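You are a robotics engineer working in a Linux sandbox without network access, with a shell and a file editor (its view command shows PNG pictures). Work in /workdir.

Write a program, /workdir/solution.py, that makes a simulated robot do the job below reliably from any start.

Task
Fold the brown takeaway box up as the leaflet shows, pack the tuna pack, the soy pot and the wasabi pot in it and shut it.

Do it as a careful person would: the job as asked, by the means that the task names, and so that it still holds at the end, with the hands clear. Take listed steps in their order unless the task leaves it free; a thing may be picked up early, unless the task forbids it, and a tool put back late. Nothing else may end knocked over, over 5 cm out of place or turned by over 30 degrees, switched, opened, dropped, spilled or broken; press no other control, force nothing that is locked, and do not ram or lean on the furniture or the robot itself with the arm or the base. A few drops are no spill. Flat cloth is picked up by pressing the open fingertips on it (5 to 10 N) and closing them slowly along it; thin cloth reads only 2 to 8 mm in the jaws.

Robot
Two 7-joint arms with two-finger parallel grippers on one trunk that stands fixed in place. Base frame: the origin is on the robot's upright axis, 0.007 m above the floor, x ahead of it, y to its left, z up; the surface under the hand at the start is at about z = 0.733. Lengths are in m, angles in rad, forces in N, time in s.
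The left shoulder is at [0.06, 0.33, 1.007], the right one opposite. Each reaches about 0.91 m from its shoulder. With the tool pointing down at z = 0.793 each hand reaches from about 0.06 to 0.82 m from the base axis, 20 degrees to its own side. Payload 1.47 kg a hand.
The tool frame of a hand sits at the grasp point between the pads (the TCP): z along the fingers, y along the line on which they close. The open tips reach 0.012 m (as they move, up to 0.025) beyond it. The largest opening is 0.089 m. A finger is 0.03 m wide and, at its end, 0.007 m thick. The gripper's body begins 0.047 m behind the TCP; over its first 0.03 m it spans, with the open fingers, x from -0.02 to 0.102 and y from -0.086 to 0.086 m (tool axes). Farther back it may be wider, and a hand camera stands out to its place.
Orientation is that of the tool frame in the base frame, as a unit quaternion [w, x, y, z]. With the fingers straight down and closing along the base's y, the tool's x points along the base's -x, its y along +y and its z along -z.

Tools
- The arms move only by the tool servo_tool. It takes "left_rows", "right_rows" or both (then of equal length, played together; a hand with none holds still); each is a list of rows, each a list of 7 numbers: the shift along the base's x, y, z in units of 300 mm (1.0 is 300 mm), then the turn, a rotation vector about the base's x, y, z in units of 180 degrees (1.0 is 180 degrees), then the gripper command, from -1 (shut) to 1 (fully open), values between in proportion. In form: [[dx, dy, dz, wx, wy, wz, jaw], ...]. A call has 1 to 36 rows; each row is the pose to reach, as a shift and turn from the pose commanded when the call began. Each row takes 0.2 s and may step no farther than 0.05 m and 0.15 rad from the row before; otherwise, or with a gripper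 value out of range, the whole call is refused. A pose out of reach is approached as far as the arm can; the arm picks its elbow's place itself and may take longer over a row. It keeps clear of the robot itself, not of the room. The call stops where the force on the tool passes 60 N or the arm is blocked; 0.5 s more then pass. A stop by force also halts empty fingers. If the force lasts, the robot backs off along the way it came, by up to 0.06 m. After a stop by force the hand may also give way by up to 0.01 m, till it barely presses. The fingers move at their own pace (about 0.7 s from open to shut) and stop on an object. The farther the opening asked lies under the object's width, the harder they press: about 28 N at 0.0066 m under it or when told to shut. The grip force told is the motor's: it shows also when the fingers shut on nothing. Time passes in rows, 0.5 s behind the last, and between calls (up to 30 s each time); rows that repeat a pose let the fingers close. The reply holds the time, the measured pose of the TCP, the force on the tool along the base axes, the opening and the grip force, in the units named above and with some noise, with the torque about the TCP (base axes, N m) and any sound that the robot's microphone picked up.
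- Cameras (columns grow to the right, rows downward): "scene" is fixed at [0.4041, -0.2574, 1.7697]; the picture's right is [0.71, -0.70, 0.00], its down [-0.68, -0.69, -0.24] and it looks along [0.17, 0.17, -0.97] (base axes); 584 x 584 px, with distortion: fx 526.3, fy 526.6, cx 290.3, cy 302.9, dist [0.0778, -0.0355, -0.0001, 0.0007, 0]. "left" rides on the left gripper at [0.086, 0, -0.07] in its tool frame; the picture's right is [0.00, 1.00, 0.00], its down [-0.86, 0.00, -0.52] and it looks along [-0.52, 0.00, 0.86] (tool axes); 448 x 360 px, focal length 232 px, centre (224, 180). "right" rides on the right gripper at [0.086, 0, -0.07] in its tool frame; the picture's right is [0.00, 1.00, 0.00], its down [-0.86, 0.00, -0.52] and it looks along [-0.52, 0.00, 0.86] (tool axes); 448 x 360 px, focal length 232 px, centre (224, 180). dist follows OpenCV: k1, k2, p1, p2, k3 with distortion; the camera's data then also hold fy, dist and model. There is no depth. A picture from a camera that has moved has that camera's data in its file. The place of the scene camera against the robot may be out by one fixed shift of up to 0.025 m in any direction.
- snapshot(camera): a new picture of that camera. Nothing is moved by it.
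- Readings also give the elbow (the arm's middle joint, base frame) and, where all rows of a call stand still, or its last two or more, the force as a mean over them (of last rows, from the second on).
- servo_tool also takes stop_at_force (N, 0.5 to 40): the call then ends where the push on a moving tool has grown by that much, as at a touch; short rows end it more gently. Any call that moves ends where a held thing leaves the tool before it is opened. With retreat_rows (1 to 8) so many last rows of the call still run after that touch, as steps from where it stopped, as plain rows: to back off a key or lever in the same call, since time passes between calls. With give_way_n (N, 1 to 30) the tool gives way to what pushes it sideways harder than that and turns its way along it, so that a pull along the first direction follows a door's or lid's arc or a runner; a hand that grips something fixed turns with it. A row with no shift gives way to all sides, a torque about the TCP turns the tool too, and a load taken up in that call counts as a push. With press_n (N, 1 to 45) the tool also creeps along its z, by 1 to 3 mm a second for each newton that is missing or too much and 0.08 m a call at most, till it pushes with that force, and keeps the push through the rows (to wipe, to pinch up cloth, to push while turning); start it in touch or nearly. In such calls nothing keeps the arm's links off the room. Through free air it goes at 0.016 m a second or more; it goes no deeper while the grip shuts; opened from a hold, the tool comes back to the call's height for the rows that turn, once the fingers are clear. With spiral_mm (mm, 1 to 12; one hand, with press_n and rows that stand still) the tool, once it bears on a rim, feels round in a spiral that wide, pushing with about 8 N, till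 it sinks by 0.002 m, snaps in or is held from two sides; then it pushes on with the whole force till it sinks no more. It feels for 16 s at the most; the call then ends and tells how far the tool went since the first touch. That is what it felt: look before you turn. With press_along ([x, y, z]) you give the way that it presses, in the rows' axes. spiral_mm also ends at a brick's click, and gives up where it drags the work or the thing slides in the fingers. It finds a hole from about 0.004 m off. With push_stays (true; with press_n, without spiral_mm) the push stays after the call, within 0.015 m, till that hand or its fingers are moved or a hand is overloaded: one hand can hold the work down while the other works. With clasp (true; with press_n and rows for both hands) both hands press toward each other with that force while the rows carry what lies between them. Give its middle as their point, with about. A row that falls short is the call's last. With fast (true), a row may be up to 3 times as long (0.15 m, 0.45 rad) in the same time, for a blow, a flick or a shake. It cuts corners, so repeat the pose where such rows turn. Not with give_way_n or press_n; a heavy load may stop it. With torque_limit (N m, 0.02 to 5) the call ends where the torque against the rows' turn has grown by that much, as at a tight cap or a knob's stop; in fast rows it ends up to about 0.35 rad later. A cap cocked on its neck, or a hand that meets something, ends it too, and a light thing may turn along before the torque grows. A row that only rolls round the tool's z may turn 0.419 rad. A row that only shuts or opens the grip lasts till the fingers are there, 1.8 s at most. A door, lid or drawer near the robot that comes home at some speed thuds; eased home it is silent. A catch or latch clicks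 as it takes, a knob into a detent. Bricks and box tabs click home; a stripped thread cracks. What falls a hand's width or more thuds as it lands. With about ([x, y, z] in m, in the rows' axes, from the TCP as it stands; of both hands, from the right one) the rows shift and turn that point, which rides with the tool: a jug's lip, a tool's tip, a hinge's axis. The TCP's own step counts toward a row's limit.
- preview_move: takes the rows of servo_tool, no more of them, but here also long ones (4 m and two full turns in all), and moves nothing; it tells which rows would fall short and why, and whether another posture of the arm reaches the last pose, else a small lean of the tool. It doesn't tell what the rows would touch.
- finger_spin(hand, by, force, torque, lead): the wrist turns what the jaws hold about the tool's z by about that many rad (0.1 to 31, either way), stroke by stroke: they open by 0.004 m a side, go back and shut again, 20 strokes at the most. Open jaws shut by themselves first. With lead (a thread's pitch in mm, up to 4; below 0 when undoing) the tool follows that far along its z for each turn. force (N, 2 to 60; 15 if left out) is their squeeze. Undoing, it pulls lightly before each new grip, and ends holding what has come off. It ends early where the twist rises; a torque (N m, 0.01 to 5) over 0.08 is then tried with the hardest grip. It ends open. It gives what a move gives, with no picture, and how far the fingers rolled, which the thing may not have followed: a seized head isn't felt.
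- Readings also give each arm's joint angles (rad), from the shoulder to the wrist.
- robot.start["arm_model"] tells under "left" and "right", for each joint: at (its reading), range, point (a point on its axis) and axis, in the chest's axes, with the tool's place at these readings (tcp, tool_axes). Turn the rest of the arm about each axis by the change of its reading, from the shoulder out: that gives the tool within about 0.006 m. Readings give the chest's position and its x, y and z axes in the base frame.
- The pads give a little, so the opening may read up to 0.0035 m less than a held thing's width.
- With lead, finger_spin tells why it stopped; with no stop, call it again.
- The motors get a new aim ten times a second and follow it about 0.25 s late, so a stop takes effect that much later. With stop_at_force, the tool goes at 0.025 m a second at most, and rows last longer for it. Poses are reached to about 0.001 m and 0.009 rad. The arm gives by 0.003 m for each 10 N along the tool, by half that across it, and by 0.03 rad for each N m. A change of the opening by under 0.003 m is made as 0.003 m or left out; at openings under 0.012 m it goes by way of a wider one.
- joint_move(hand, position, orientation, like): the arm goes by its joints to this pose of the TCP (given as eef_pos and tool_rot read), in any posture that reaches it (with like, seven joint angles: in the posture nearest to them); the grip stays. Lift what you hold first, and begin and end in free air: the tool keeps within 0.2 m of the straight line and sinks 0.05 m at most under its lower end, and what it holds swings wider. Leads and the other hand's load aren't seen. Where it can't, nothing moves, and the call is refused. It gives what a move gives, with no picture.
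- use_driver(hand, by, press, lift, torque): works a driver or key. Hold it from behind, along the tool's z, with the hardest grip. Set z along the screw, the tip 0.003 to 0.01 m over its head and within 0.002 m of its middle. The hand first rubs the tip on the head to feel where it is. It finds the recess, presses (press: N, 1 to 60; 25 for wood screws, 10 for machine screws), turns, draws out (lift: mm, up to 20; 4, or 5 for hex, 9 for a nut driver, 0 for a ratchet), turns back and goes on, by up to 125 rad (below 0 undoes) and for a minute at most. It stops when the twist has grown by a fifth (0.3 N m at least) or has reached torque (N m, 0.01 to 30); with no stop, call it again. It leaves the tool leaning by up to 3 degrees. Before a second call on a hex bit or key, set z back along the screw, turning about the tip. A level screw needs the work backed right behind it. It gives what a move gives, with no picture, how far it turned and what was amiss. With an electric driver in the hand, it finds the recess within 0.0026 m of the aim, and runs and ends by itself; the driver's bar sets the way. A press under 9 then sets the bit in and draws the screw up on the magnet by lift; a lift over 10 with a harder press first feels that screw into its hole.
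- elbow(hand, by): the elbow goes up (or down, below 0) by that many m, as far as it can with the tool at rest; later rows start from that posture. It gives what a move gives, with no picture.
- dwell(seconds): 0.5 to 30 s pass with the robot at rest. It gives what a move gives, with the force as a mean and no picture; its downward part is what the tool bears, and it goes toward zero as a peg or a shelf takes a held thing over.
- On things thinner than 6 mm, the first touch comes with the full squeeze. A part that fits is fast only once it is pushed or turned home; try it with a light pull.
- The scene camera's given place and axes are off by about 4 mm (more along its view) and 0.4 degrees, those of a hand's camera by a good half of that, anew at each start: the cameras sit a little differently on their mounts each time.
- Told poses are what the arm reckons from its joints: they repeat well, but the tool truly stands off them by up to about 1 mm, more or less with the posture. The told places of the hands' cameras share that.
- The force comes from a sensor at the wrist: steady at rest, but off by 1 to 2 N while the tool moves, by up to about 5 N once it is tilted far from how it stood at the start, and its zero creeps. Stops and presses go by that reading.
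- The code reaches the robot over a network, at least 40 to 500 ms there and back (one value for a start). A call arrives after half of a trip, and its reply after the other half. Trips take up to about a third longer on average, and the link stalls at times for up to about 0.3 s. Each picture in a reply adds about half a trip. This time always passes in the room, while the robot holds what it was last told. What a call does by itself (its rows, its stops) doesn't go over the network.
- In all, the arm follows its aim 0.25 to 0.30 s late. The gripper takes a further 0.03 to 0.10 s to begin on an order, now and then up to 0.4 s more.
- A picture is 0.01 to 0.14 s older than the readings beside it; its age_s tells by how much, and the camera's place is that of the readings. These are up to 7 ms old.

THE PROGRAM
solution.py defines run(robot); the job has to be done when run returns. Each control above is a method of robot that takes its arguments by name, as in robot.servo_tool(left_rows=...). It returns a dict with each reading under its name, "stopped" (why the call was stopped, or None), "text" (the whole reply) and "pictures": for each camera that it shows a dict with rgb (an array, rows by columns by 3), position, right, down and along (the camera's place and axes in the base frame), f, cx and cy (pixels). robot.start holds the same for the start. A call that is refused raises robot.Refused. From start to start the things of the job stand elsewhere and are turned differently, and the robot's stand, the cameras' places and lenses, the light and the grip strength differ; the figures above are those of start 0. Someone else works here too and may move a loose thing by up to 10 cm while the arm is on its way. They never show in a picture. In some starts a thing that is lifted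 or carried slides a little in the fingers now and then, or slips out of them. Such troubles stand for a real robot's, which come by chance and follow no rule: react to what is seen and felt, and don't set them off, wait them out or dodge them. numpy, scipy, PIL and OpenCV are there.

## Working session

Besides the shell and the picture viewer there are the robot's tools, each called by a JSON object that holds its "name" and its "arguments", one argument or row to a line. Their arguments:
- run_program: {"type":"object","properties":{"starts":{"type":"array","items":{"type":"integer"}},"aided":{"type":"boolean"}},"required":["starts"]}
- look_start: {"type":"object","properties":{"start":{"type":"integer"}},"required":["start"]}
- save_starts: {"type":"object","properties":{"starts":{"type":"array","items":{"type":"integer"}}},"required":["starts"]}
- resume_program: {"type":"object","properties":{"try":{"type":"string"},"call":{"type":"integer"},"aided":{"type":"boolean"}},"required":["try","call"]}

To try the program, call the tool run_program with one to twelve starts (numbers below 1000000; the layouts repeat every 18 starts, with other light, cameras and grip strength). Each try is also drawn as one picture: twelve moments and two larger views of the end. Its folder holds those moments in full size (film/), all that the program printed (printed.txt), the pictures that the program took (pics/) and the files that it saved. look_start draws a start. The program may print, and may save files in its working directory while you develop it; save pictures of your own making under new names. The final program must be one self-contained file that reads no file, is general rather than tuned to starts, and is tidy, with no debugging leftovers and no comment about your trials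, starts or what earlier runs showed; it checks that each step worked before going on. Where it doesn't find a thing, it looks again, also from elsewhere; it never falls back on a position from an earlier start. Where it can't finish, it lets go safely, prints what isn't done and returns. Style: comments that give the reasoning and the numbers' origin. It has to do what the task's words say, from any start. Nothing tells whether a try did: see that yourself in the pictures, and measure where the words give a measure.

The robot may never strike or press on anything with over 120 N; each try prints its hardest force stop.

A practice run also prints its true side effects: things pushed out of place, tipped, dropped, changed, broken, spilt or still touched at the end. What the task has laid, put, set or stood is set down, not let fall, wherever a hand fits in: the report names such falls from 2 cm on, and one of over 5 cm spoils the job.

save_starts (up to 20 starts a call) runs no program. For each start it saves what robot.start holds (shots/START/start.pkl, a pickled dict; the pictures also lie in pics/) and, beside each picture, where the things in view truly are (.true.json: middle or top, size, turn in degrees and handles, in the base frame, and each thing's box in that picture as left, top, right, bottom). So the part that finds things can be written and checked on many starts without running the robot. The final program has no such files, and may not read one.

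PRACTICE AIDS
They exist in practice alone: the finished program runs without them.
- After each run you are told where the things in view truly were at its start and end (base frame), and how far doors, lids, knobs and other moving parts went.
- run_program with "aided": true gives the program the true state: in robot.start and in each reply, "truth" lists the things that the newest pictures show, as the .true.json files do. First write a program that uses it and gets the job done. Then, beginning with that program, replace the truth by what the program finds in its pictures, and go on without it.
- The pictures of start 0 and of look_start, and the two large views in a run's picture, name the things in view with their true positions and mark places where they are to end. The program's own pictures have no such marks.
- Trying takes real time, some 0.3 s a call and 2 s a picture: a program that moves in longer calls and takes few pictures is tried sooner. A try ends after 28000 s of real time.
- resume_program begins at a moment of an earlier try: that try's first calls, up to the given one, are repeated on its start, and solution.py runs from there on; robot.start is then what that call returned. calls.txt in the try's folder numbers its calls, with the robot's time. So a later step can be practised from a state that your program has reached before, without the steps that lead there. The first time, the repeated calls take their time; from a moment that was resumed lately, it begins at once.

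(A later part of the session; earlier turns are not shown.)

```bash
cd /workdir && cat src/d_job.py src/f_pack.py src/g_run.py
```

```text
# --------------------------------------------------------------------------------------- job

TABLE_GUESS = 0.74          # the table's height as told, till it has been seen and touched
CAMERA_ON_HAND = np.array([0.086, 0, -0.07])
TIP_GIVE = 0.0007           # how far the fingertips give before a touch is felt
TRAY_FLOOR = 0.004
GRIP_HEIGHT = 0.0065        # fingertips this high clear the tray's rim, and their joints the next pot
SURVEY_EYES = {"left": np.array([0.58, 0.17, 0]), "right": np.array([0.56, -0.3, 0])}

# How the hands stand at the box. The left one works from the front and the right one from the
# lid's end, leaning apart so that both fit over it.
LEFT_HOLDING = leaning(Y, 45, -Y)
LEFT_FOLDING = leaning(Y, 22, X)
LEFT_UPRIGHT = leaning(Y, 0, X)
RIGHT_HOLDING = leaning(-Y, 20, -Y)
RIGHT_FOLDING = leaning(-Y, 10, -Y)
RIGHT_UPRIGHT = leaning(-Y, 0, -Y)

# Where the goods go: a finger's room between them, and clear of where the wings and the flap come down.
SPOTS = {TUNA: (-0.034, -0.003), SOY: (0.036, -0.035), WASABI: (0.036, 0.029)}


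def looking_down(eye, heading):
    """The pose that puts a hand's camera at a point, on the given side of the hand; the lean
    takes up most of the camera's slant."""
    camera = rot(Z, heading) @ X
    R = leaning(-camera, 20, camera)
    return Pose(eye - R @ CAMERA_ON_HAND, R, 0.0)


class Job:
    def __init__(self, robot):
        self.robot, self.arms = robot, Arms(robot)
        self.mounts = {camera: np.zeros(6) for camera in MOUNT_PLAY}
        self.box = Box(dict.fromkeys(PANELS, 0.0), x=0.55, y=-0.1, z=TABLE_GUESS, yaw=0.0, scale=1.0)
        self.creases = {}       # crease: the angle it should rest at, and how far that may be out
        self.cameras = HANDS    # the scene camera is too far out to measure with till it is calibrated
        self.grey = None        # the table's colour in the left hand's camera
        self.front = None       # the table's front edge
        self.tray_y = None      # how far the tray reaches toward the box
        self.goods = {}         # where each of the goods was last seen

    def at(self, point, R, w=0.0, spot=(0, 0)):
        """A pose of the fingertips, given in the box's axes."""
        return tips_at(self.box.point(point), self.box.axes() @ R, w, spot)

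    def way(self, direction):
        return self.box.axes() @ direction

    def over(self, place, height):
        return np.array([*place[:2], self.box["z"] + height])

    # ---------------------------------------------------------------------------- looking

    def look(self, cameras):
        return [View(camera, self.robot.snapshot(camera=camera)["pictures"][camera], self.mounts)
                for camera in cameras]

    def overlooking(self, height, left_heading, right_heading):
        return {"left": looking_down(self.box.point([0, 0.13, height]), left_heading),
                "right": looking_down(self.box.point([0, -0.26, height]), right_heading)}

    def expect(self, angle, play, *creases):
        self.creases.update(dict.fromkeys(creases, (angle, play)))
        self.box.update(dict.fromkeys(creases, angle))

    def locate(self, strict=True):
        """Finds the box anew, also after someone has moved it. If `strict`, that ends the step,
        for the hands then stand at the wrong places."""
        views, was = self.look(self.cameras), Box(self.box)
        self.box.update({name: angle for name, (angle, _) in self.creases.items()})
        dev.keep(self, views)  #DEV
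        play = {"x": 0.02, "y": 0.02, "yaw": 5, **{name: p for name, (_, p) in self.creases.items()}}
        search_box(self.box, views, 0.12, 30)
        search_box(self.box, views, 0.04, 10)
        fitting = fit_box(self.box, views, play)
        dev.located(self, fitting)  #DEV
        if fitting < WELL_SEEN:
            self.box.update(was)
            raise Trouble("the box cannot be made out")
        if strict and self.box.apart(was):
            raise Trouble("the box is not where it was")
        return views

    def folded(self, angle, play, name):
        """Looks whether a panel that was to come to this angle has truly left its place."""
        before = self.box[name]
        self.expect(angle, play, name)
        if shows_at(self.box, self.locate(), name, before):
            self.expect(before, 15, name)
            return False
        return True

    def survey(self):
        """Finds the blank, the goods and the table's edge, and from them the place to work at."""
        for shift in ([0, 0, 0], [-0.1, 0.08, 0], [0.06, -0.1, 0]):
            poses = {hand: looking_down(self.over(eye + shift, 0.43), 0) for hand, eye in SURVEY_EYES.items()}
            for hand in HANDS:
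                self.arms.unwind(hand, poses[hand])
            self.arms.move(poses, rest=0.6)
            views, blank = self.look(CAMERAS), Box(self.box)
            search_box(blank, views[:2], 0.3, 180)
            fitting = fit_box(blank, views[:2], {"x": 0.02, "y": 0.02, "z": 0.02, "yaw": 5})
            if fitting >= WELL_SEEN:
                break
        else:
            raise Trouble("the flat box is not to be seen")
        self.box.update(blank, yaw=wrap(blank["yaw"]))
        dev.located(self, fitting)  #DEV
        self.align_scene(views[2:])
        self.front = table_front(views, self.box["z"])
        self.grey = table_grey(views[0])
        self.note_goods(views[0], SURVEY_EYES["left"], 0.3)
        # The goods lie in a row on a tray that reaches about 0.085 m to either side of them and
        # 0.055 m beyond.
        ends = [(self.goods.get(name) or self.seek(name)).middle for name in (TUNA, WASABI)]
        row = unit(ends[1] - ends[0])
        self.tray_y = min(end[1] for end in ends) - 0.055 * abs(row[1]) - 0.085 * abs(row[0])
        dev.say("front", np.array(self.front), "tray", self.tray_y)  #DEV

    def align_scene(self, views):
        """Takes out the scene camera's fixed shift roughly, by where it shows the blank."""
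        seen = Box(self.box)
        search_box(seen, views, 0.04, 0)
        self.mounts["scene"][:3] += views[0].axes @ (self.box.middle() - seen.middle())

    def calibrate(self):
        """Seen from two heights and two sides, the flat blank shows how the cameras truly sit."""
        if self.box.apart(self.work_place(), 2):
            self.place_blank()
        views = []
        for stand in ((0.3, -45, 0), (0.2, 10, 60), (0.2, -100, -90)):
            self.arms.move(self.overlooking(*stand), rest=0.6)
            views += self.look(CAMERAS)
            self.check_unmoved(views[-3:])
        dev.keep(self, views)  #DEV
        self.align_scene(views[2::3])
        fit_box(self.box, views, {"x": 0.02, "y": 0.02, "z": 0.0005, "yaw": 5, "scale": 0.02}, calibrate=True)
        self.cameras = CAMERAS
        dev.located(self, 0)  #DEV
        dev.say(self.box["scale"], {k: np.round(v * 1000, 1) for k, v in self.mounts.items()})  #DEV

    def check_unmoved(self, views):
        seen = Box(self.box)
        search_box(seen, views, 0.12, 30)
        if seen.apart(self.box):
            self.box.update(seen)
            raise Trouble("the box is not where it was")

    # --------------------------------------------------------------------- the work place

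    def work_place(self):
        """The box as it should stand: square to the robot, and as near to where both arms are at
        ease as the tray, the table's edge and the leaflets behind allow. The flat blank needs more
        room, also for the right arm to get between it and the trunk."""
        x, to_tray, to_edge = (0.465, 0.125, 0.105) if self.box["front"] > 80 else (0.5, 0.23, 0.135)
        y = min(-0.145, self.tray_y - to_tray)
        edge = self.front[0] + self.front[1] * y
        return Box(self.box, x=np.clip(x, edge + to_edge, edge + 0.255), y=y, yaw=0.0)

    def place_blank(self):
        """Slides the blank square to the robot and clear of the tray, where both arms reach it.
        A fingertip in each of two opposite notches cages it, however slippery it is."""
        arms, box = self.arms, self.box
        start, goal = (np.array([b["x"], b["y"], b["yaw"]]) for b in (box, self.work_place()))
        # For each hand: the notch, a spot on the card beside it, the way out of it, the tool's axes.
        notches = {"left": ([-0.0855, 0.163, 0], [-0.09, 0.115, CARD], [-0.007, 0.004, 0], leaning(-X, 0, -Y)),
                   "right": ([0.115, -0.163, 0], [0.11, -0.115, CARD], [0.014, -0.008, 0], leaning(-X, 14, -Y))}
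        spots = {"left": (0, -FINGER_THICK), "right": (0, FINGER_THICK)}
        cards = {hand: self.at(card, R, 0, spots[hand]) for hand, (_, card, _, R) in notches.items()}
        arms.move({hand: card.shifted(0.05 * Z) for hand, card in cards.items()}, rest=0.4)
        self.check_unmoved(self.look(CAMERAS))
        heights = {hand: arms.touch_down(hand, card, 0.02) for hand, card in cards.items()}
        dev.log("touch", "both", np.array(list(heights.values())) * 1000)  #DEV
        ways = {}
        for hand, (notch, _, out, R) in notches.items():
            # The tips are rounded, and ride up on the card unless they bear on the table.
            seated = self.at(notch, R, 0, spots[hand]).shifted((heights[hand] - 0.0015) * Z)
            beside = seated.shifted(self.way(out))
            # Skimming over the card, they pass lower than the tray's rim and cannot land on it.
            ways[hand] = [cards[hand].shifted((heights[hand] + 0.0025) * Z)] * 3
            ways[hand] += [beside.shifted((CARD + 0.004) * Z)] * 2 + [beside] * 2 + [seated]
        arms.move(ways, step=0.007, rest=0.4)
        dev.log("caged", "both")  #DEV
        if any(arms.measured(hand).p[2] > arms.aim[hand].p[2] + 0.0055 for hand in HANDS):
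            raise Trouble("a finger did not get down into its notch")
        box["z"] += heights["left"] + TIP_GIVE
        ways = {hand: [] for hand in HANDS}
        for t in np.linspace(0, 1, 9)[1:]:
            x, y, yaw = start + (goal - start) * t
            # The front corners are drawn back from the tray first, and then kept off it.
            over = y + 0.2 * cosd(yaw) + 0.1 * abs(sind(yaw)) - (self.tray_y - 0.02)
            y -= max(over, 0) * min(1, 3 * t)
            for hand in HANDS:
                turned = arms.aim[hand].swung(box.middle(), Z, yaw - start[2])
                ways[hand].append(turned.shifted([x - start[0], y - start[1], 0]))
        arms.move(ways, step=0.012, rest=0.4)
        dev.log("dragged", "both")  #DEV
        arms.move({hand: arms.relaxed(hand).shifted(0.01 * Z) for hand in HANDS}, step=0.008)
        box.update(self.work_place())
        arms.move(self.overlooking(0.3, -45, 0), rest=0.6)
        self.locate()

    def draw_box(self, grip):
        """The left hand, which has the box by a wall, slides it to the work place."""
        goal = self.work_place()
        shift = goal.middle() - self.box.middle()
        self.arms.move({"left": grip.swung(self.box.middle(), Z, -self.box["yaw"]).shifted(shift),
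                        "right": self.arms.aim["right"].shifted(shift)}, step=0.012, rest=0.4)
        self.box.update(goal)

    def fetch_box(self):
        """Brings back an open box that has strayed from the work place, if it offers a hold."""
        if self.box["near side"] < 8:
            self.place_blank()
        elif self.box["near side"] > 60 and self.box["lid"] < 45:
            down, up = (self.at([-SIDE_X, 0.02, z], leaning(Y, 20, -Y), 0.04) for z in (0.03, 0.12))
            self.arms.go("left", [up, up, down], step=0.02)
            self.draw_box(self.pinch("left", "near side"))
            self.arms.grip("left", 0.04)
            self.arms.rise("left", 0.1)
            self.locate()


    # ---------------------------------------------------------------------------- packing

    def note_goods(self, view, place, half):
        found = find_goods(view, self.over(place, TRAY_FLOOR + GOODS_HEIGHT), half, self.grey)
        # What seems to lie out of reach is a drawing on the leaflets behind the table.
        found = {name: thing for name, thing in found.items()
                 if np.linalg.norm(thing.middle - SHOULDER["left"]) < 0.81}
        dev.goods(found)  #DEV
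        self.goods.update(found)
        return found

    def look_for(self, name, place, half):
        """Looks round a place from two stands, for a finger or a lamp's glare may hide a thing from one."""
        for aside in ([0, 0.03, 0], [-0.08, 0.08, 0]):
            self.arms.go("left", looking_down(self.over(place + aside, 0.33), -90), rest=0.4)
            if name in self.note_goods(self.look(["left"])[0], place, half):
                return True
        return False

    def seek(self, name):
        """Looks for one of the goods where it was last seen, and then farther and farther round."""
        last, box = self.goods[name].middle if name in self.goods else SURVEY_EYES["left"], self.box.middle()
        for place in (last, last - 0.1 * X, (last + box) / 2, box):
            if self.look_for(name, place, 0.22):
                return self.goods[name]
        raise Trouble(f"the {name} is not to be seen")

    def plan_grip(self, name):
        """The grip from above that leaves the fingers most room beside the other goods and the walls."""
        thing, card = self.goods[name], self.box.edges()[0]
        in_the_way = np.vstack([card[card[:, 2] > self.box["z"] + 0.02]]
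                               + [self.goods[other].outline() for other in self.goods if other != name])
        # The hand's camera stays on the side away from the tall things behind the tray.
        if name == TUNA:
            wide = thing.width + 0.012
            headings = [wrap(np.degrees(np.arctan2(thing.along[1], thing.along[0])) + 75, 180) - 75]
        else:
            wide = thing.width + 0.02
            headings = sorted(range(-165, 1, 15), key=lambda heading: abs(heading + 90))

        def room(heading):
            off = np.abs((in_the_way - thing.middle) @ rot(Z, heading))[:, :2]
            return min(0.015, (off - [FINGER_WIDE, wide / 2 + FINGER_THICK]).max(axis=1).min())

        R = frame(-Z, rot(Z, max(headings, key=room)) @ X)
        return tips_at(self.over(thing.middle, TRAY_FLOOR + GRIP_HEIGHT), R, thing.width).opened(wide)

    def carrying(self):
        asked, w = self.arms.aim["left"].w, self.arms.measured("left").w
        return 0.015 < asked < w - 0.004 and self.arms.reply["left_finger_force"] > 8

    def pick(self, name):
        """Takes one of the goods in the left hand; gives whether that worked."""
        arms = self.arms
        first = self.plan_grip(name)
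        arms.go("left", first.shifted(0.11 * Z), rest=0.4)
        self.note_goods(self.look(["left"])[0], first.p, 0.15)
        grip = self.plan_grip(name)
        if np.linalg.norm(grip.p - first.p) > 0.015:    # moved meanwhile
            return False
        arms.go("left", grip.shifted(0.055 * Z), rest=0.2)
        arms.go("left", grip, step=0.005, touch=5)
        # A finger's thicker part may meet the next pot on the last few mm; the tips are deep enough then.
        if arms.measured("left").p[2] < grip.p[2] + 0.008:
            arms.grip("left", self.goods[name].width - 0.014)
            dev.log("grip", "left", arms.reply["left_finger_force"])  #DEV
        if not self.carrying():
            arms.grip("left", grip.w)
            arms.rise("left", 0.11, step=0.02)
        return self.carrying()

    def put(self, name):
        """Carries what is held to its spot, low till the box's wall comes; gives whether it got there."""
        arms, held = self.arms, self.arms.aim["left"]
        height = held.p[2] - self.box["z"] - TRAY_FLOOR + CARD
        down = Pose(self.box.point([*SPOTS[name], height]), self.box.axes() @ frame(-Z, -Y), held.w)
        way = [between(held, down, t) for t in np.linspace(0, 1, 16)]
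        gaps = [np.linalg.norm(self.box.local(pose.p)[:2]) for pose in way]
        lifts = np.interp(gaps, [0.2, 0.23], [RIM + 0.014, GOODS_HEIGHT + 0.014])
        arms.go("left", [pose.shifted(lift * Z) for pose, lift in zip(way, lifts)], step=0.025)
        dev.log("carried", "left")  #DEV
        if not self.carrying():
            return False
        arms.touch_down("left", down, 0.022)
        arms.grip("left", arms.measured("left").w + 0.01)
        dev.log("set", "left")  #DEV
        arms.rise("left", 0.1, step=0.02)
        return True

    def pack(self, name):
        self.seek(name)
        for _ in range(5):
            if not (self.pick(name) and self.put(name)):
                self.seek(name)
            elif not self.look_for(name, self.box.middle(), 0.1):
                return      # it was felt to land on the box's floor
            if (np.abs(self.box.local(self.goods[name].middle)[:2] - SPOTS[name]) < (0.008, 0.013)).all():
                return
        if np.abs(self.box.local(self.goods[name].outline())[:, :2]).max() > 0.075:
            raise Trouble(f"the {name} could not be put in the box")

    # --------------------------------------------------------------------------- shutting

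    def tuck_lid(self):
        """The right hand swings the lid over. Its open jaws straddle the lid's near edge, so that
        one finger leads the lid while the other tucks the springy wing in behind the side."""
        arms, w = self.arms, 0.068

        def under(y, z):
            return self.at([-0.078, y, z], leaning(-Y, 30, -Y), w, (-0.014, 0))

        def leading(angle, tuck=0.0):
            along, outside = raised(-Y, angle), raised(-Y, angle - 90)
            jaws = X * cosd(30 * tuck) + outside * sind(30 * tuck)
            fingers = raised(Y, -60)
            fingers = unit(fingers - jaws * (fingers @ jaws))
            R = frame(fingers, np.cross(fingers, jaws))
            on_lid = CARD / 2 - w / 2 * jaws @ outside + 0.014 * abs(R[:, 0] @ outside)
            on_wing = -0.112 + 0.037 * tuck + w / 2 * jaws[0] - 0.014 * abs(R[0, 0])
            return self.at([on_wing, -END_Y, WALL + CARD / 2] + 0.126 * along + on_lid * outside, R, w)

        arms.go("left", self.at([0, 0.12, 0.16], LEFT_UPRIGHT, 0.04))
        arms.unwind("right", self.at([0, -0.38, 0.26], RIGHT_FOLDING))
        self.locate()
        self.grip_front()       # squares the box more exactly than it can be seen
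        dev.log("squared", "left")  #DEV
        arms.grip("left", 0.04)
        # Tucking pushes sideways high above the table: it takes this much to keep the box down.
        R = leaning(Y, 35, X)
        arms.go("left", [self.at([0, 0.088, 0.08], LEFT_UPRIGHT, 0.04), self.at([0, 0.1, 0.09], R)])
        self.press_front(self.at([-0.025, 0.0885, RIM], R, 0, (0, -FINGER_THICK)), 38)
        dev.log("held", "left")  #DEV
        lift = [under(-END_Y - CARD / 2 - r * cosd(a), CARD / 2 + r * sind(a))
                for a, r in zip(np.linspace(15, 90, 10), np.linspace(0.208, 0.185, 10))] + [leading(100), leading(118)]
        arms.go("right", [under(-0.36, 0.2), under(-0.34, 0.06)] + lift, step=0.02, rest=0.4)
        arms.tare("right")
        self.expect(35, 20, "back", "lid")
        # The wings' front edges pass the rim at about 134 degrees, the flap's edge at about 166.
        arms.go("right", [leading(120, 0.5), leading(122, 1), leading(130, 1), leading(138, 1)], step=0.012)
        dev.log("tuck", "right")  #DEV
        if arms.force("right") @ self.way(raised(-Y, 48)) > 6:
            arms.go("right", [leading(122, 1)] + lift[::-1], step=0.02)
            raise Trouble("a wing did not go in")
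        arms.go("right", [leading(147, 1), leading(148, 0.5), leading(149), leading(156)], step=0.012)
        dev.log("tucked", "right")  #DEV
        self.expect(90, 1, "back", "near wing")
        self.expect(90, 5, "lid")
        arms.rise("left", 0.002, step=0.005)
        arms.go("left", [arms.aim["left"].shifted(self.way([0, 0.03, 0.02])), self.at([0, 0.2, 0.1], R)], step=0.02)
        # The lid is not let go before it is right down and its crease has taken a set there.
        arms.go("right", [leading(a) for a in (165, 173, 181.5)], step=0.005, rest=6)
        dev.log("down", "right")  #DEV
        arms.rise("right", 0.02, step=0.005)

    def check_lid(self):
        """Gives the lid time to spring open, looks at it, and presses it down again if it has."""
        arms = self.arms
        arms.move({"left": self.at([0, 0.2, 0.1], leaning(Y, 35, X)),
                   "right": self.at([0, -0.12, 0.2], RIGHT_HOLDING)}, rest=8)
        # From behind, a lid that is up by 5 degrees or more shows beyond the front wall.
        if shows_at(self.box, self.locate(strict=False)[1:2], "lid", 75):
            arms.go("right", [self.at([0, 0.03, z], RIGHT_UPRIGHT) for z in (0.18, RIM - 0.001)], step=0.008, rest=20)
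            raise Trouble("the lid did not stay shut")

    # ------------------------------------------------------------------------- recovering

    def let_go(self):
        """Takes both hands off the work, setting down first what the left one carries."""
        arms = self.arms
        arms.move({hand: arms.relaxed(hand) for hand in HANDS}, step=0.01)
        if self.carrying() and arms.force("left")[2] < 1:
            height = arms.aim["left"].tips()[2] - self.box["z"]
            arms.rise("left", -height, step=0.004, touch=3)
        for hand in HANDS:
            if arms.measured(hand).w > arms.aim[hand].w + 0.001:
                arms.grip(hand, arms.measured(hand).w + 0.015)
        back = {hand: pose.shifted(-0.05 * pose.R[:, 2]) for hand, pose in arms.aim.items()}
        arms.move({hand: [pose, pose.shifted(max(self.box["z"] + 0.24 - pose.p[2], 0) * Z)]
                   for hand, pose in back.items()}, step=0.02)

    def recover(self):
        self.let_go()
        if self.tray_y is not None:
            for hand, pose in self.overlooking(0.36, -45, -45).items():
                self.arms.unwind(hand, pose)
            self.locate(strict=False)
            if self.box.apart(self.work_place(), 2) and self.cameras == CAMERAS:
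                self.fetch_box()

    def attempt(self, step):
        """Tries a step a few times, each time from a fresh look; gives whether it worked."""
        for _ in range(4):
            try:
                step()
                return True
            except (Trouble, self.robot.Refused) as trouble:
                print("Trouble:", trouble)
                dev.log(f"TROUBLE {trouble}", "both"); self.look(CAMERAS)  #DEV
            try:
                self.recover()
            except (Trouble, self.robot.Refused) as trouble:
                print("Trouble in standing back:", trouble)
                dev.log(f"TROUBLE2 {trouble}", "both")  #DEV
        return False


def run(robot):
    job = Job(robot)
    job = dev.begin(robot)  #DEV
    plan = {
        "laying the flat box ready": [job.survey, job.place_blank, job.calibrate],
        "folding the sides up": [job.fold_near_side, job.fold_far_side],
        "folding the ears in": [job.fold_back_ears, job.fold_front_ears],
        "raising and locking the front wall":
            [job.crease_front, job.right_sides, job.raise_front, job.lock_front, job.seat_tabs],
        "folding the back wall, the wings and the flap":
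            [job.bring_box_near, job.refold_back_ears, job.crease_lid, job.fold_wing_and_flap],
        **{"packing the " + name: [partial(job.pack, name)] for name in GOODS},
        "shutting the lid": [job.tuck_lid, job.check_lid]}
    for number, steps in enumerate(plan.values()):
        steps = (s for s in steps if dev.stage(job, s))  #DEV
        if not all(job.attempt(step) for step in steps):
            print("Not done:", "; ".join(list(plan)[number:]))
            dev.stage(job, 'failed')  #DEV
            return
    print("The box is folded, packed and shut.")
    dev.stage(job, 'end')  #DEV
```

```bash
cd /workdir && cat src/e_fold.py src/z_dev.py
```

```text
    # ---------------------------------------------------------------------------- folding

    def hold(self, hand, x, y, R, w=0.0, force=20):
        """Pins the card to the table with the lowest part of the fingertips."""
        spot = -np.sign(np.round(R[2, :2], 2)) * [0.011, w / 2 + FINGER_THICK]
        self.arms.press(hand, self.at([x, y, CARD], R, w, spot), force)

    def pinch(self, hand, name, thick=CARD):
        """Shuts the jaws on card, and gives the hand's pose."""
        if not 0.001 < self.arms.grip(hand, 0) - (thick - CARD) < 0.006:
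            raise Trouble(f"the jaws did not close on the {name}")
        return self.arms.aim[hand]

    def peel_blank(self):
        """Nothing gets under flat card. So the near side is pinned while a pad, pushing on the far
        edge, lifts the rest of the blank by friction: that creases the near side enough to leave
        its edge in the air."""
        arms, push = self.arms, 12
        pinning, pad = rot(Z, 30) @ LEFT_HOLDING, leaning(X, 3.5, -Y)
        edge = self.at([SIDE_X + WALL + 0.005, 0, 0], pad, 0.08, (0, -0.04))
        arms.move({"left": self.at([-0.108, 0, 0.1], pinning), "right": edge.shifted(0.07 * Z)})
        self.hold("left", -0.111, 0.006, pinning)
        arms.touch_down("right", edge, 0.006)
        across = self.way(X)
        arms.go("right", arms.aim["right"].shifted(-0.007 * across), step=0.004, rest=0.2)
        pinned = arms.aim["left"]
        arms.push({"right": -push * across - 2 * Z, "left": 0.6 * push * across - 22 * Z})
        dev.log("peel push", "both")  #DEV
        radius = 2 * SIDE_X + WALL - (arms.measured("right").p - arms.aim["right"].p) @ across
        crease = arms.aim["right"].shifted(-radius * across)
        way = [arms.aim["right"].shifted(z * Z) for z in (0.002, 0.005, 0.01)]
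        for angle in (15, 30, 44):
            arms.go("right", way + [crease.shifted(radius * raised(across, a)) for a in (angle - 7, angle)], step=0.015)
            way, felt = [], arms.force("right") @ raised(across, angle)
            dev.log(f"peel {angle}", "right")  #DEV
            if felt < 1:
                break
            radius -= (push - felt) / STIFFNESS
        arms.go("right", crease.shifted(radius * raised(across, angle)), rest=2)
        arms.go("right", [crease.shifted(radius * raised(across, angle * k)) for k in (0.8, 0.6, 0.4)], step=0.03)
        arms.move({"right": arms.aim["right"].shifted(0.025 * across), "left": pinned}, step=0.008, rest=0.2)
        arms.rise("left", 0.03, step=0.01)
        arms.move({"left": self.at([-0.1, 0.02, 0.08], pinning), "right": self.at([0.05, -0.2, 0.14], RIGHT_UPRIGHT)})
        self.expect(12, 10, "near side")

    def bend(self, crease, outward, depth, camera, start, peak, w=0.0):
        """The right hand gets under a panel's raised edge and pushes the panel over to `peak`
        degrees: with the pad of its outer finger if `w` opens it, else with the shut fingers."""
        R = leaning(outward, 15, camera)
        spot = (0, np.sign(R[:, 1] @ outward) * (w / 2 if w else -FINGER_THICK))
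        floor = 0.0015 if w else 0.0035     # of the pushing edge, when the fingers skim the table
        lever = depth - 0.012               # hands and box give about 1 mm a newton, the crease takes 5 N

        def at(out, z):
            return self.at([*crease, z] + outward * out, R, w, spot)

        def pushing(angle):
            return at(lever * cosd(angle) + CARD / 2 * sind(angle),
                      max(floor, lever * sind(angle) + CARD / 2 * (1 - cosd(angle))))

        arms = self.arms
        arms.go("right", [at(depth + 0.015, depth + 0.015), at(depth + 0.012, floor + 0.012)], rest=0.4)
        arms.tare("right")
        arms.go("right", [at(depth + 0.008, floor)] + [pushing(a) for a in range(start, 81, 10)], step=0.005, rest=0.2)
        dev.log("bend 80", "both")  #DEV
        if np.linalg.norm(arms.force("right")) > 12:    # going on would crush the card
            raise Trouble("the fingers are caught on a panel's edge")
        arms.go("right", [pushing(a) for a in np.linspace(80, peak, 9)], step=0.008, rest=0.4)
        for _ in range(2):      # makes up for the arm's give; a crease takes its set in some seconds
            missing = np.clip(pushing(peak).p - arms.measured("right").p, -0.006, 0.006)
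            arms.go("right", arms.aim["right"].shifted(missing), step=0.003, rest=0.4 if w else 2)
        dev.log("bend peak", "both")  #DEV
        if not w and np.linalg.norm(arms.force("right")) < 1.2:
            raise Trouble("a panel slipped from the fingers")
        arms.go("right", [pushing(a) for a in np.linspace(peak, 60, 5)] + [at(0.025 + w / 2, depth + 0.02)], step=0.015)
        dev.log("bend rest")  #DEV

    def stand_side(self, side):
        """Bends a side whose edge is in the air till it stands by itself. On the way its ears
        meet the flat walls and are levered outward."""
        name, ears = SIDE_NAME[side] + " side", [f"{SIDE_NAME[side]} {end} ear" for end in ("front", "back")]
        self.hold("left", -side * 0.04, -0.004, LEFT_HOLDING, force=26)
        self.locate()
        if self.box[name] < 4:
            raise Trouble(f"the {name} still lies flat")
        self.bend((side * SIDE_X, -0.02), side * X, WALL, -Y, 0, 90, w=0.04)
        self.bend((side * SIDE_X, -0.02), side * X, WALL, -Y, 20, 156)
        self.arms.move({"left": [self.arms.relaxed("left").shifted(0.03 * Z), self.at([0, 0.05, 0.1], LEFT_HOLDING, 0.05)],
                        "right": [self.at([side * 0.12, -0.12, 0.1], RIGHT_UPRIGHT), self.at([0.08, -0.16, 0.12], RIGHT_UPRIGHT)]})
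        self.expect(-15, 15, *ears)
        if not self.folded(87, 6, name):
            raise Trouble(f"the {name} did not come up")

    def fold_near_side(self):
        if self.box["near side"] < 8:
            self.peel_blank()
        self.arms.move({"left": self.at([0.04, 0, 0.05], LEFT_HOLDING),
                        "right": self.at([-0.13, -0.16, 0.1], RIGHT_UPRIGHT)})
        self.stand_side(NEAR)

    def swing(self, hand, path, angle):
        """One hand has the near side in its jaws and swings the blank up along `path` against a
        panel that the other pins, which leaves that panel with its edge in the air."""
        arms, other = self.arms, HANDS[hand == "left"]
        grip = self.pinch(hand, "near side")
        arms.go(hand, [path(grip, a) for a in np.linspace(0, angle, 10)], rest=2)
        dev.log("swing", "both")  #DEV
        arms.go(hand, [path(grip, a) for a in np.linspace(angle, 0.45 * angle, 4)])
        arms.move({hand: [path(grip, a) for a in np.linspace(0.45 * angle, 0, 5)],
                   other: [arms.relaxed(other).shifted(z * Z) for z in np.linspace(0, 0.035, 5)]})
        arms.grip(hand, 0.04)
        dev.log("swung")  #DEV

    def crease_far_side(self):
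        arms = self.arms
        jaws = rot(Y, -15) @ leaning(Y, 30, -Y)
        arms.go("left", self.at([-0.105, 0.055, 0.08], jaws, 0.05))
        arms.go("right", self.at([0.108, -0.05, 0.06], RIGHT_HOLDING))
        self.hold("right", 0.108, -0.05, RIGHT_HOLDING)
        arms.go("left", self.at([-0.093, 0.03, 0.025], jaws, 0.04))
        near, far, axis = self.box.point([-SIDE_X, 0, CARD / 2]), self.box.point([SIDE_X, 0, CARD / 2]), self.way(Y)

        def path(grip, angle):      # the hand turns less than the floor, to stay off the other one
            return grip.swung(near, axis, 0.4 * angle).shifted(far + rot(axis, angle) @ (near - far) - near)

        self.swing("left", path, 50)
        self.expect(20, 10, "far side")
        self.expect(78, 8, "near side")
        arms.go("left", self.at([-0.105, 0.055, 0.08], jaws, 0.04))

    def fold_far_side(self):
        if self.box["far side"] < 8:
            self.crease_far_side()
        self.arms.move({"left": self.at([-0.04, 0.02, 0.09], LEFT_HOLDING),
                        "right": self.at([0.14, -0.12, 0.11], RIGHT_UPRIGHT)})
        self.stand_side(FAR)
        self.expect(81, 8, "far side")

    def fold_ear(self, hand, side, end, R, start, peak):
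        """Sweeps an ear round its upright crease with shut fingers."""
        half_x, half_y = np.abs(R[:2, :2]) @ [FINGER_WIDE, FINGER_THICK]

        def pushing(angle):     # the fingers' nearest corner lies on the ear, 42 mm from its crease
            x = 0.091 - 0.042 * sind(angle) + half_x * np.clip(2 * cosd(angle), -1, 1)
            y = EAR_Y + 0.042 * cosd(angle) + (half_y + CARD / 2) * np.clip(2 * sind(angle), 0, 1)
            return self.at([side * x, end * y, 0.03], R)

        self.arms.go(hand, [pushing(start).shifted(0.05 * Z), pushing(start)], rest=0.2)
        self.arms.go(hand, [pushing(a) for a in np.linspace(start, peak, 16)], step=0.01, rest=4)
        dev.log("ear peak")  #DEV
        self.arms.go(hand, [pushing(a) for a in np.linspace(peak, 70, 5)] + [pushing(70).shifted(0.05 * Z)], step=0.02)
        dev.log("ear rest")  #DEV
        name = f"{SIDE_NAME[side]} {'front' if end > 0 else 'back'} ear"
        if not self.folded(0.6 * peak, 8, name):
            raise Trouble(f"the {name} did not fold in")

    def fold_back_ears(self):
        arms = self.arms
        arms.go("left", self.at([0, 0.05, 0.1], LEFT_HOLDING, 0.06))
        self.hold("left", 0, 0.048, LEFT_HOLDING, 0.06)
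        arms.go("right", self.at([0.13, -0.2, 0.12], RIGHT_FOLDING))
        self.locate()
        for side in (FAR, NEAR):
            self.fold_ear("right", side, -1, RIGHT_FOLDING, -45, 140)
        arms.rise("left", 0.04)
        arms.go("left", self.at([0, 0.13, 0.1], LEFT_HOLDING, 0.06))

    def hold_floor(self):
        """The right hand pins the floor from the lid's end, unless it does so already."""
        arms = self.arms
        if arms.force("right")[2] < 10:
            arms.move({"left": self.at([0.02, 0.19, 0.12], LEFT_FOLDING),
                       "right": self.at([0, -0.04, 0.09], RIGHT_HOLDING, 0.06)})
            self.hold("right", 0, -0.05, RIGHT_HOLDING, 0.06)
            self.locate()

    def fold_front_ears(self):
        self.hold_floor()
        for side in (FAR, NEAR):
            self.fold_ear("left", side, 1, LEFT_FOLDING, -45, 140)
        self.arms.rise("right", 0.04)

    def crease_front(self):
        arms = self.arms
        arms.move({"left": self.at([-0.02, 0.15, 0.1], LEFT_HOLDING),
                   "right": [self.at([x, -0.07, 0.09], RIGHT_HOLDING, 0.05) for x in (0, -0.09)]})
        self.locate()
        self.hold("left", -0.02, 0.143, LEFT_HOLDING)
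        arms.go("right", self.at([-SIDE_X, -0.05, 0.025], RIGHT_HOLDING, 0.05))
        crease, axis = self.box.point([0, END_Y, CARD / 2]), self.way(-X)
        self.swing("right", lambda grip, angle: grip.swung(crease, axis, angle), 38)
        self.expect(12, 6, "front")
        arms.go("right", self.at([-0.09, -0.07, 0.09], RIGHT_HOLDING, 0.05))
        self.hold_floor()
        if self.box["front"] < 4:
            raise Trouble("the front wall still lies flat")

    def right_sides(self):
        """A worn crease stays wherever it is left within some degrees, and the sides have been
        pulled outward since; the front wall only locks over upright ones."""
        self.hold_floor()
        for side in (FAR, NEAR):
            def at(out, z):
                return self.at([side * (SIDE_X + CARD / 2 + FINGER_WIDE + out), 0.04, z], leaning(Y, 30, X))

            self.arms.go("left", [at(0.025, 0.085), at(0.025, 0.03)])
            self.arms.go("left", at(-0.003, 0.03), step=0.008, rest=2)
            dev.log("nudge", "left")  #DEV
            self.arms.go("left", [at(0.01, 0.03), at(0.01, 0.085)], step=0.02)
        self.expect(87, 5, "near side", "far side")
        self.arms.go("left", self.at([0, 0.2, 0.12], LEFT_FOLDING))
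        self.locate()

    def raise_front(self):
        """Lifts the front wall and folds its upper part in over the ears."""
        R = leaning(Y, 15, X)

        def at(out, z):
            return self.at([0, END_Y + out, z], R, 0, (0, FINGER_THICK))

        def pushing(angle):
            lever = np.interp(angle, [20, 60], [0.1, 0.092])
            return at(lever * cosd(angle) + CARD / 2 * sind(angle),
                      max(0.005, lever * sind(angle) + CARD / 2 * (1 - cosd(angle))))

        arms = self.arms
        self.hold_floor()
        arms.go("left", [at(0.12, 0.1), at(0.12, 0.008)])
        arms.go("left", [pushing(a) for a in range(0, 91, 10)], step=0.008)
        dev.log("front 90", "left")  #DEV
        over = [at(-0.044 * sind(a) + CARD / 2 * cosd(a), 0.0535 + 0.04 * cosd(a)) for a in (23, 35, 53, 65)]
        # Pressed down close behind the wall's top, the first of its two creases takes a set too.
        flat = [at(-0.03, 0.064), at(-0.022, 0.058), at(-0.021, 0.053), at(-0.021, 0.045)]
        arms.go("left", over, step=0.005)
        dev.log("over", "left")  #DEV
        arms.go("left", flat, step=0.004, rest=4)
        dev.log("flat", "left")  #DEV
        arms.go("left", [at(-0.025, 0.07), at(0, 0.09), at(0.07, 0.09)], step=0.015)
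        dev.log("rest")  #DEV
        self.expect(50, 15, "front", "top")
        self.expect(5, 20, "inner")

    def lock_front(self):
        """The open jaws roll the inner wall down over the ears and squeeze it home."""
        def outer_pad(out, z, lean, w):
            return self.at([0, END_Y + CARD / 2 + out, z], leaning(Y, lean, X), w, (0, -w / 2))

        arms = self.arms
        self.hold_floor()
        arms.go("left", [outer_pad(0.1, 0.07, 52, 0.055), outer_pad(0.085, 0.04, 52, 0.055)])
        roll = [(0.03, 0.04, 52, 0.055), (0.002, 0.04, 52, 0.055), (0.001, 0.04, 25, 0.05),
                (0.001, 0.038, 0, 0.045), (0.001, 0.025, 0, 0.037), (0.001, 0.013, 0, 0.028)]
        arms.go("left", [outer_pad(*pose) for pose in roll], step=0.008, turn=0.1)
        dev.log("roll", "left")  #DEV
        arms.go("left", outer_pad(0, 0.009, 0, 0.02), rest=0.4)
        dev.log("squeeze", "left")  #DEV
        arms.go("left", outer_pad(-0.007, 0.009, 0, 0), rest=0.4)
        dev.log("squeeze", "left", arms.reply["left_finger_force"])  #DEV
        arms.rise("right", 0.02)
        dev.log("free", "left")  #DEV
        for force in (45, 60):
            if arms.measured("left").w > 0.012:
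                arms.squeeze("left", force)
                dev.log(f"squeeze {force}", "left")  #DEV
        if arms.measured("left").w > 0.012:
            raise Trouble("the inner wall would not go home")
        arms.grip("left", 0.03)
        arms.rise("left", 0.07)
        self.expect(90, 1, "front", "near side", "far side", "near front ear", "far front ear")
        self.expect(93, 3, "top")
        self.expect(87, 3, "inner")

    def press_front(self, pose, force):
        """Presses on the front wall's top. The arm yields a little sideways, and takes the box along."""
        self.arms.press("left", pose, force, 0.012)
        self.box.slide(self.arms.measured("left").p - pose.p)

    def seat_tabs(self):
        """Pressing on the wall's top drives the two tabs into their slots, each with a click."""
        for force in (40, 50):
            self.press_front(self.at([0, 0.087, RIM], LEFT_UPRIGHT), force)
            dev.log("seat", "left")  #DEV
            self.arms.rise("left", 0.03)
            if self.arms.clicks >= 2:
                return
        raise Trouble("the tabs did not click into their slots")

    def grip_front(self):
        """The left hand takes the box by its front wall, unless it has it already."""
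        if self.arms.aim["left"].w > 0 or self.arms.measured("left").w < 2 * CARD:
            self.arms.go("left", [self.at([0, 0.088, z], LEFT_UPRIGHT, 0.04) for z in (0.08, 0.08, 0.08, 0.014)])
        return self.pinch("left", "front wall", 3 * CARD)

    def bring_box_near(self):
        """With the front wall up there is room to draw the box to where the left hand reaches its lid."""
        arms = self.arms
        grip = self.grip_front()
        arms.rise("right", 0.06)
        arms.go("right", self.at([0, -0.2, 0.14], RIGHT_FOLDING))
        self.draw_box(grip)
        self.locate()

    def refold_back_ears(self):
        """Now that the sides no longer yield, the back ears can be bent far enough to clear the back wall."""
        self.grip_front()
        for side in (FAR, NEAR):
            self.fold_ear("right", side, -1, RIGHT_FOLDING, 55, 150)

    def crease_lid(self):
        """The left hand tips the box on to its front edge, which lifts the lid off the table. The
        right one twists the wings, then takes the flap, raises the back wall by it and twists it."""
        arms, grip, tip = self.arms, self.grip_front(), 35
        across, foot = self.way(X), self.box.point([0, END_Y + CARD / 2, 0])
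        hinge, sag = np.array([0, -END_Y, CARD / 2]), self.box["back"] - 2

        def tipped(pose, angle=tip):
            return pose.swung(foot, -across, angle)

        def on_lid(x, out, w, slant=0, rise=sag):
            along = raised(-Y, rise)
            return self.at(hinge + x * X + out * along, frame(-along * cosd(slant) - X * sind(slant), X), w)

        def on_flap(rise, fold):
            crease = self.box.point(hinge + (WALL + LID) * raised(-Y, rise))
            return on_lid(0, 0.235, 0, rise=rise).swung(crease, -across, fold)

        def twist_wing(side, slant, peak):
            arms.go("right", [tipped(on_lid(side * 0.108, out, 0.07, slant)) for out in (0.29, 0.186)], step=0.03)
            self.pinch("right", SIDE_NAME[side] + " wing")
            wing, crease = on_lid(side * 0.108, 0.186, 0, slant), self.box.point(hinge + side * WING_X * X)
            twist = [tipped(wing.swung(crease, side * self.way(raised(-Y, sag)), a)) for a in np.linspace(0, peak, 9)]
            arms.go("right", twist, rest=2)
            dev.log("wing twist", "right")  #DEV
            arms.go("right", twist[:3:-1])
            arms.grip("right", 0.03)
            arms.go("right", arms.aim["right"].shifted(0.105 * self.way(raised(-Y, tip + sag))))

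        angles = np.linspace(tip, 0, 8)
        arms.go("right", [self.at([-0.05, -0.12, 0.18], RIGHT_FOLDING), tipped(on_lid(0.11, 0.31, 0.07))])
        try:
            arms.go("left", [tipped(grip, a) for a in angles[::-1]])
            twist_wing(FAR, 0, 60)
            twist_wing(NEAR, -20, 104)      # no farther than it will be tucked, so that it stays springy
            arms.go("right", [tipped(on_lid(0, out, 0.07)) for out in (0.29, 0.235)], step=0.03)
            self.pinch("right", "flap")
        except Trouble:
            arms.grip("right", 0.07)
            arms.go("right", arms.aim["right"].shifted(-0.1 * arms.aim["right"].R[:, 2]))
            arms.go("left", [tipped(grip, a) for a in angles])
            raise
        arms.move({"left": [tipped(grip, a) for a in angles],
                   "right": [tipped(on_flap(np.interp(a, [0, tip], [tip, sag + 2]), -4), a) for a in angles]}, step=0.02)
        arms.go("right", [on_flap(a, -4) for a in np.linspace(tip, 93, 8)], step=0.03, rest=4)
        dev.log("back up", "right")  #DEV
        arms.go("right", [on_flap(a, 0) for a in np.linspace(93, 25, 8)], step=0.03)
        twist = [on_flap(25, a) for a in np.linspace(0, 60, 7)]
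        arms.go("right", twist, step=0.025, rest=2)
        kept = arms.measured("right").w > 0.001
        arms.go("right", twist[:2:-1])
        arms.grip("right", 0.05)
        arms.go("right", arms.aim["right"].shifted(-0.06 * arms.aim["right"].R[:, 2]))
        arms.grip("left", 0.04)
        arms.move({"left": self.at([0, 0.1, 0.14], LEFT_UPRIGHT, 0.04), "right": self.at([0.1, -0.36, 0.22], RIGHT_UPRIGHT)})
        dev.log("lid creased")  #DEV
        self.expect(25, 10, "back")
        self.expect(-2, 3, "lid")
        self.expect(30, 8, "far wing", "flap")
        self.expect(54, 8, "near wing")
        self.locate()
        if not kept or self.box["back"] < 8:
            raise Trouble("the flap slipped out of the jaws")

    def fold_wing_and_flap(self):
        arms = self.arms
        arms.go("left", [self.at([0, -0.05, 0.14], LEFT_HOLDING), self.at([-0.02, -0.19, 0.11], LEFT_HOLDING)])
        self.hold("left", -0.02, -0.182, LEFT_HOLDING)
        dev.log("lid held", "left")  #DEV
        self.bend((WING_X, -0.255), X, TUCK, -Y, 0, 165)
        arms.go("right", self.at([0.1, -0.38, 0.09], RIGHT_UPRIGHT))
        self.bend((0, -(END_Y + WALL + LID)), -Y, TUCK, X, 0, 167)
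        arms.go("right", arms.aim["right"].shifted(0.15 * Z - 0.05 * self.way(Y)))
        arms.rise("left", 0.15, step=0.02)
        arms.go("left", self.at([0, 0.1, 0.18], LEFT_HOLDING))
        arms.unwind("right", self.at([0, -0.38, 0.26], RIGHT_FOLDING))
        self.expect(99, 6, "flap")
        if not self.folded(96, 6, "far wing"):
            raise Trouble("the far wing did not fold")


import pickle, base64, traceback
np.set_printoptions(precision=4, suppress=True, linewidth=220)
class Spy:
    def __init__(s, r): s.r = r; s.start = r.start; s.Refused = r.Refused; dev.note(r.start)
    def __getattr__(s, k):
        f = getattr(s.r, k)
        def g(**a):
            dev.n += 1
            try: rep = f(**a)
            except s.Refused as e: dev.say('   REFUSED', k, str(e)[:300]); raise
            dev.note(rep)
            if k not in ('snapshot', 'preview_move'):
                odd = [l[:200] for l in rep['text'].split('\n') if not l.startswith(('t:', 'stops so far', 'left_', 'right_', 'chest', 'left joints allow', 'right joints allow')) and 'as much as was asked' not in l]
                if odd: dev.say('   !', dev.n, odd)
                if any('out of reach' in l for l in odd): dev.say({h: rep[h + '_joint angles'] for h in HANDS})
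                dev.trace.append((dev.n, {k: v for k, v in rep.items() if k.startswith(('left_', 'right_')) or k == 't'}, dev.ang()))
            return rep
        return g
SHORT = {'left side': 'far side', 'right side': 'near side', 'left front ear': 'far front ear', 'right front ear': 'near front ear', 'left back ear': 'far back ear', 'right back ear': 'near back ear', 'front wall': 'front', 'wall top': 'top', 'inner wall': 'inner', 'back wall': 'back', 'lid': 'lid', 'lid flap': 'flap', 'left lid wing': 'far wing', 'right lid wing': 'near wing'}
def abbr(k): return ''.join(w[0] for w in k.split()) if ' ' in k else k[:3]
class dev:
    n = 0; misfit = {}; T = {}; LOG = open('log.txt', 'w'); trace = []; told = {}
    def say(*a): print(*a, file=dev.LOG, flush=True)
    def note(rep):
        for t in dev.T.values(): t['old'] = True
        for t in rep.get('truth', []):
            k = t['name'].replace('brown takeaway box ', ''); dev.T[SHORT.get(k, k)] = dict(t)
    def ang(): return {k: t['now'] for k, t in sorted(dev.T.items()) if 'now' in t}
    def changes():
        out = []
        for k, v in dev.ang().items():
            if abs(v - dev.told.get(k, 0)) >= 1.5: out.append(f'{abbr(k)}={v:.0f}'); dev.told[k] = v
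        return ' '.join(out)
    def off():
        b = dev.T.get('brown takeaway box'); B = dev.job.box
        if not b: return ''
        e = B.local(np.array(b['centre'])) * 1000
        return f"box{'~' if b.get('old') else ''}({e[0]:.1f},{e[1]:.1f},{e[2]-1.5:.1f},{wrap(b['yaw']-180-B['yaw']):.1f}" + (f",tilt {b['tilt']})" if b.get('tilt') else ')')
    def log(tag, hand=None, *more):
        A = dev.job.arms; s = ''
        for h in (HANDS if hand == 'both' else [hand] if hand else []):
            e = (A.measured(h).p - A.aim[h].p) * 1000; F = A.force(h)
            s += f" {h[0].upper()} e({e[0]:.0f},{e[1]:.0f},{e[2]:.0f}) F({F[0]:.1f},{F[1]:.1f},{F[2]:.1f}) w{A.measured(h).w*1000:.1f}"
        dev.say(f'{dev.n} {tag}{s}', dev.off(), dev.changes(), *more)
    def fit(views, matches, result):
        k = np.cumsum([0] + [len(m[0]) for m in matches])
        dev.q = ' '.join(f'{v.camera[0]}{(np.abs(result.fun[a:b]) < 1.5).sum()}/{b - a}' for v, a, b in zip(views, k, k[1:]))
    def keep(job, views):
        pickle.dump((dict(job.box), dict(job.creases), {k: v.copy() for k, v in job.mounts.items()}, [(v.camera, v.picture) for v in views], dev.T, job.grey), open(f'look{dev.n:03d}.pkl', 'wb'))
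    def located(job, q):
        B = job.box; doubt = dev.doubt; dev.q = f'q{q:.2f}'
        dev.say(f"{dev.n}  LOC ({B['x']:.3f},{B['y']:.3f},{B['yaw']:.1f})", dev.off(), dev.q, *([f"+-({doubt['x']*1000:.1f},{doubt['y']*1000:.1f},{doubt['yaw']:.2f})"] + [f"{abbr(k)}:{B[k]:.0f}/{dev.ang().get(k, -99):.0f}" for k in job.creases if k in doubt and doubt[k] < 1.5 and job.creases[k][1] > 3] if doubt else []))
    def goods(found):
        for k, g in found.items():
            t = dev.T.get(k)
            dev.say('   ', k, g.middle[:2], np.round([g.length * 1000, g.width * 1000], 1), *([np.round((g.middle - t['centre']) * 1000, 1), t['size'], round(wrap(np.degrees(np.arctan2(g.along[1], g.along[0])) - t['yaw'], 180), 1) if k == TUNA else ''] if t else []))
    def begin(robot):
        job = dev.job = Job(Spy(robot)); dev.on = STATE is None
        if STATE:
            dev.n, d, a, dev.T = pickle.loads(base64.b64decode(STATE))
            job.box = Box(d.pop('box')); job.goods = {k: Thing(*v) for k, v in d.pop('goods').items()}; job.__dict__.update(d)
            job.arms.aim = {h: Pose(*v) for h, v in a[0].items()}; job.arms.zero = a[1]; job.arms.told = {h: Pose(*v) for h, v in a[-1 if len(a) > 2 else 0].items()}
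        return job
    def stage(job, name):
        if not isinstance(name, str): name = getattr(name, '__name__', None) or name.args[0].split()[0]
        if name == FIRST: dev.on = True
        if not dev.on: return False
        d = {k: v for k, v in job.__dict__.items() if k not in ('robot', 'arms')}; d['box'] = dict(job.box); d['goods'] = {k: tuple(v) for k, v in d.get('goods', {}).items()}
        pickle.dump((dev.n, d, ({h: tuple(p) for h, p in job.arms.aim.items()}, job.arms.zero, {h: tuple(p) for h, p in job.arms.told.items()}), dev.T), open(f'state_{name}.pkl', 'wb'))
        pickle.dump(dev.trace, open('trace.pkl', 'wb'))
        dev.say(f"== {name} call {dev.n} t {job.arms.reply['t']}", dev.off(), ' '.join(f'{abbr(k)}={v:.0f}' for k, v in dev.ang().items() if abs(v) > 1.5))
        if name == LAST: dev.on = False
        return dev.on
```

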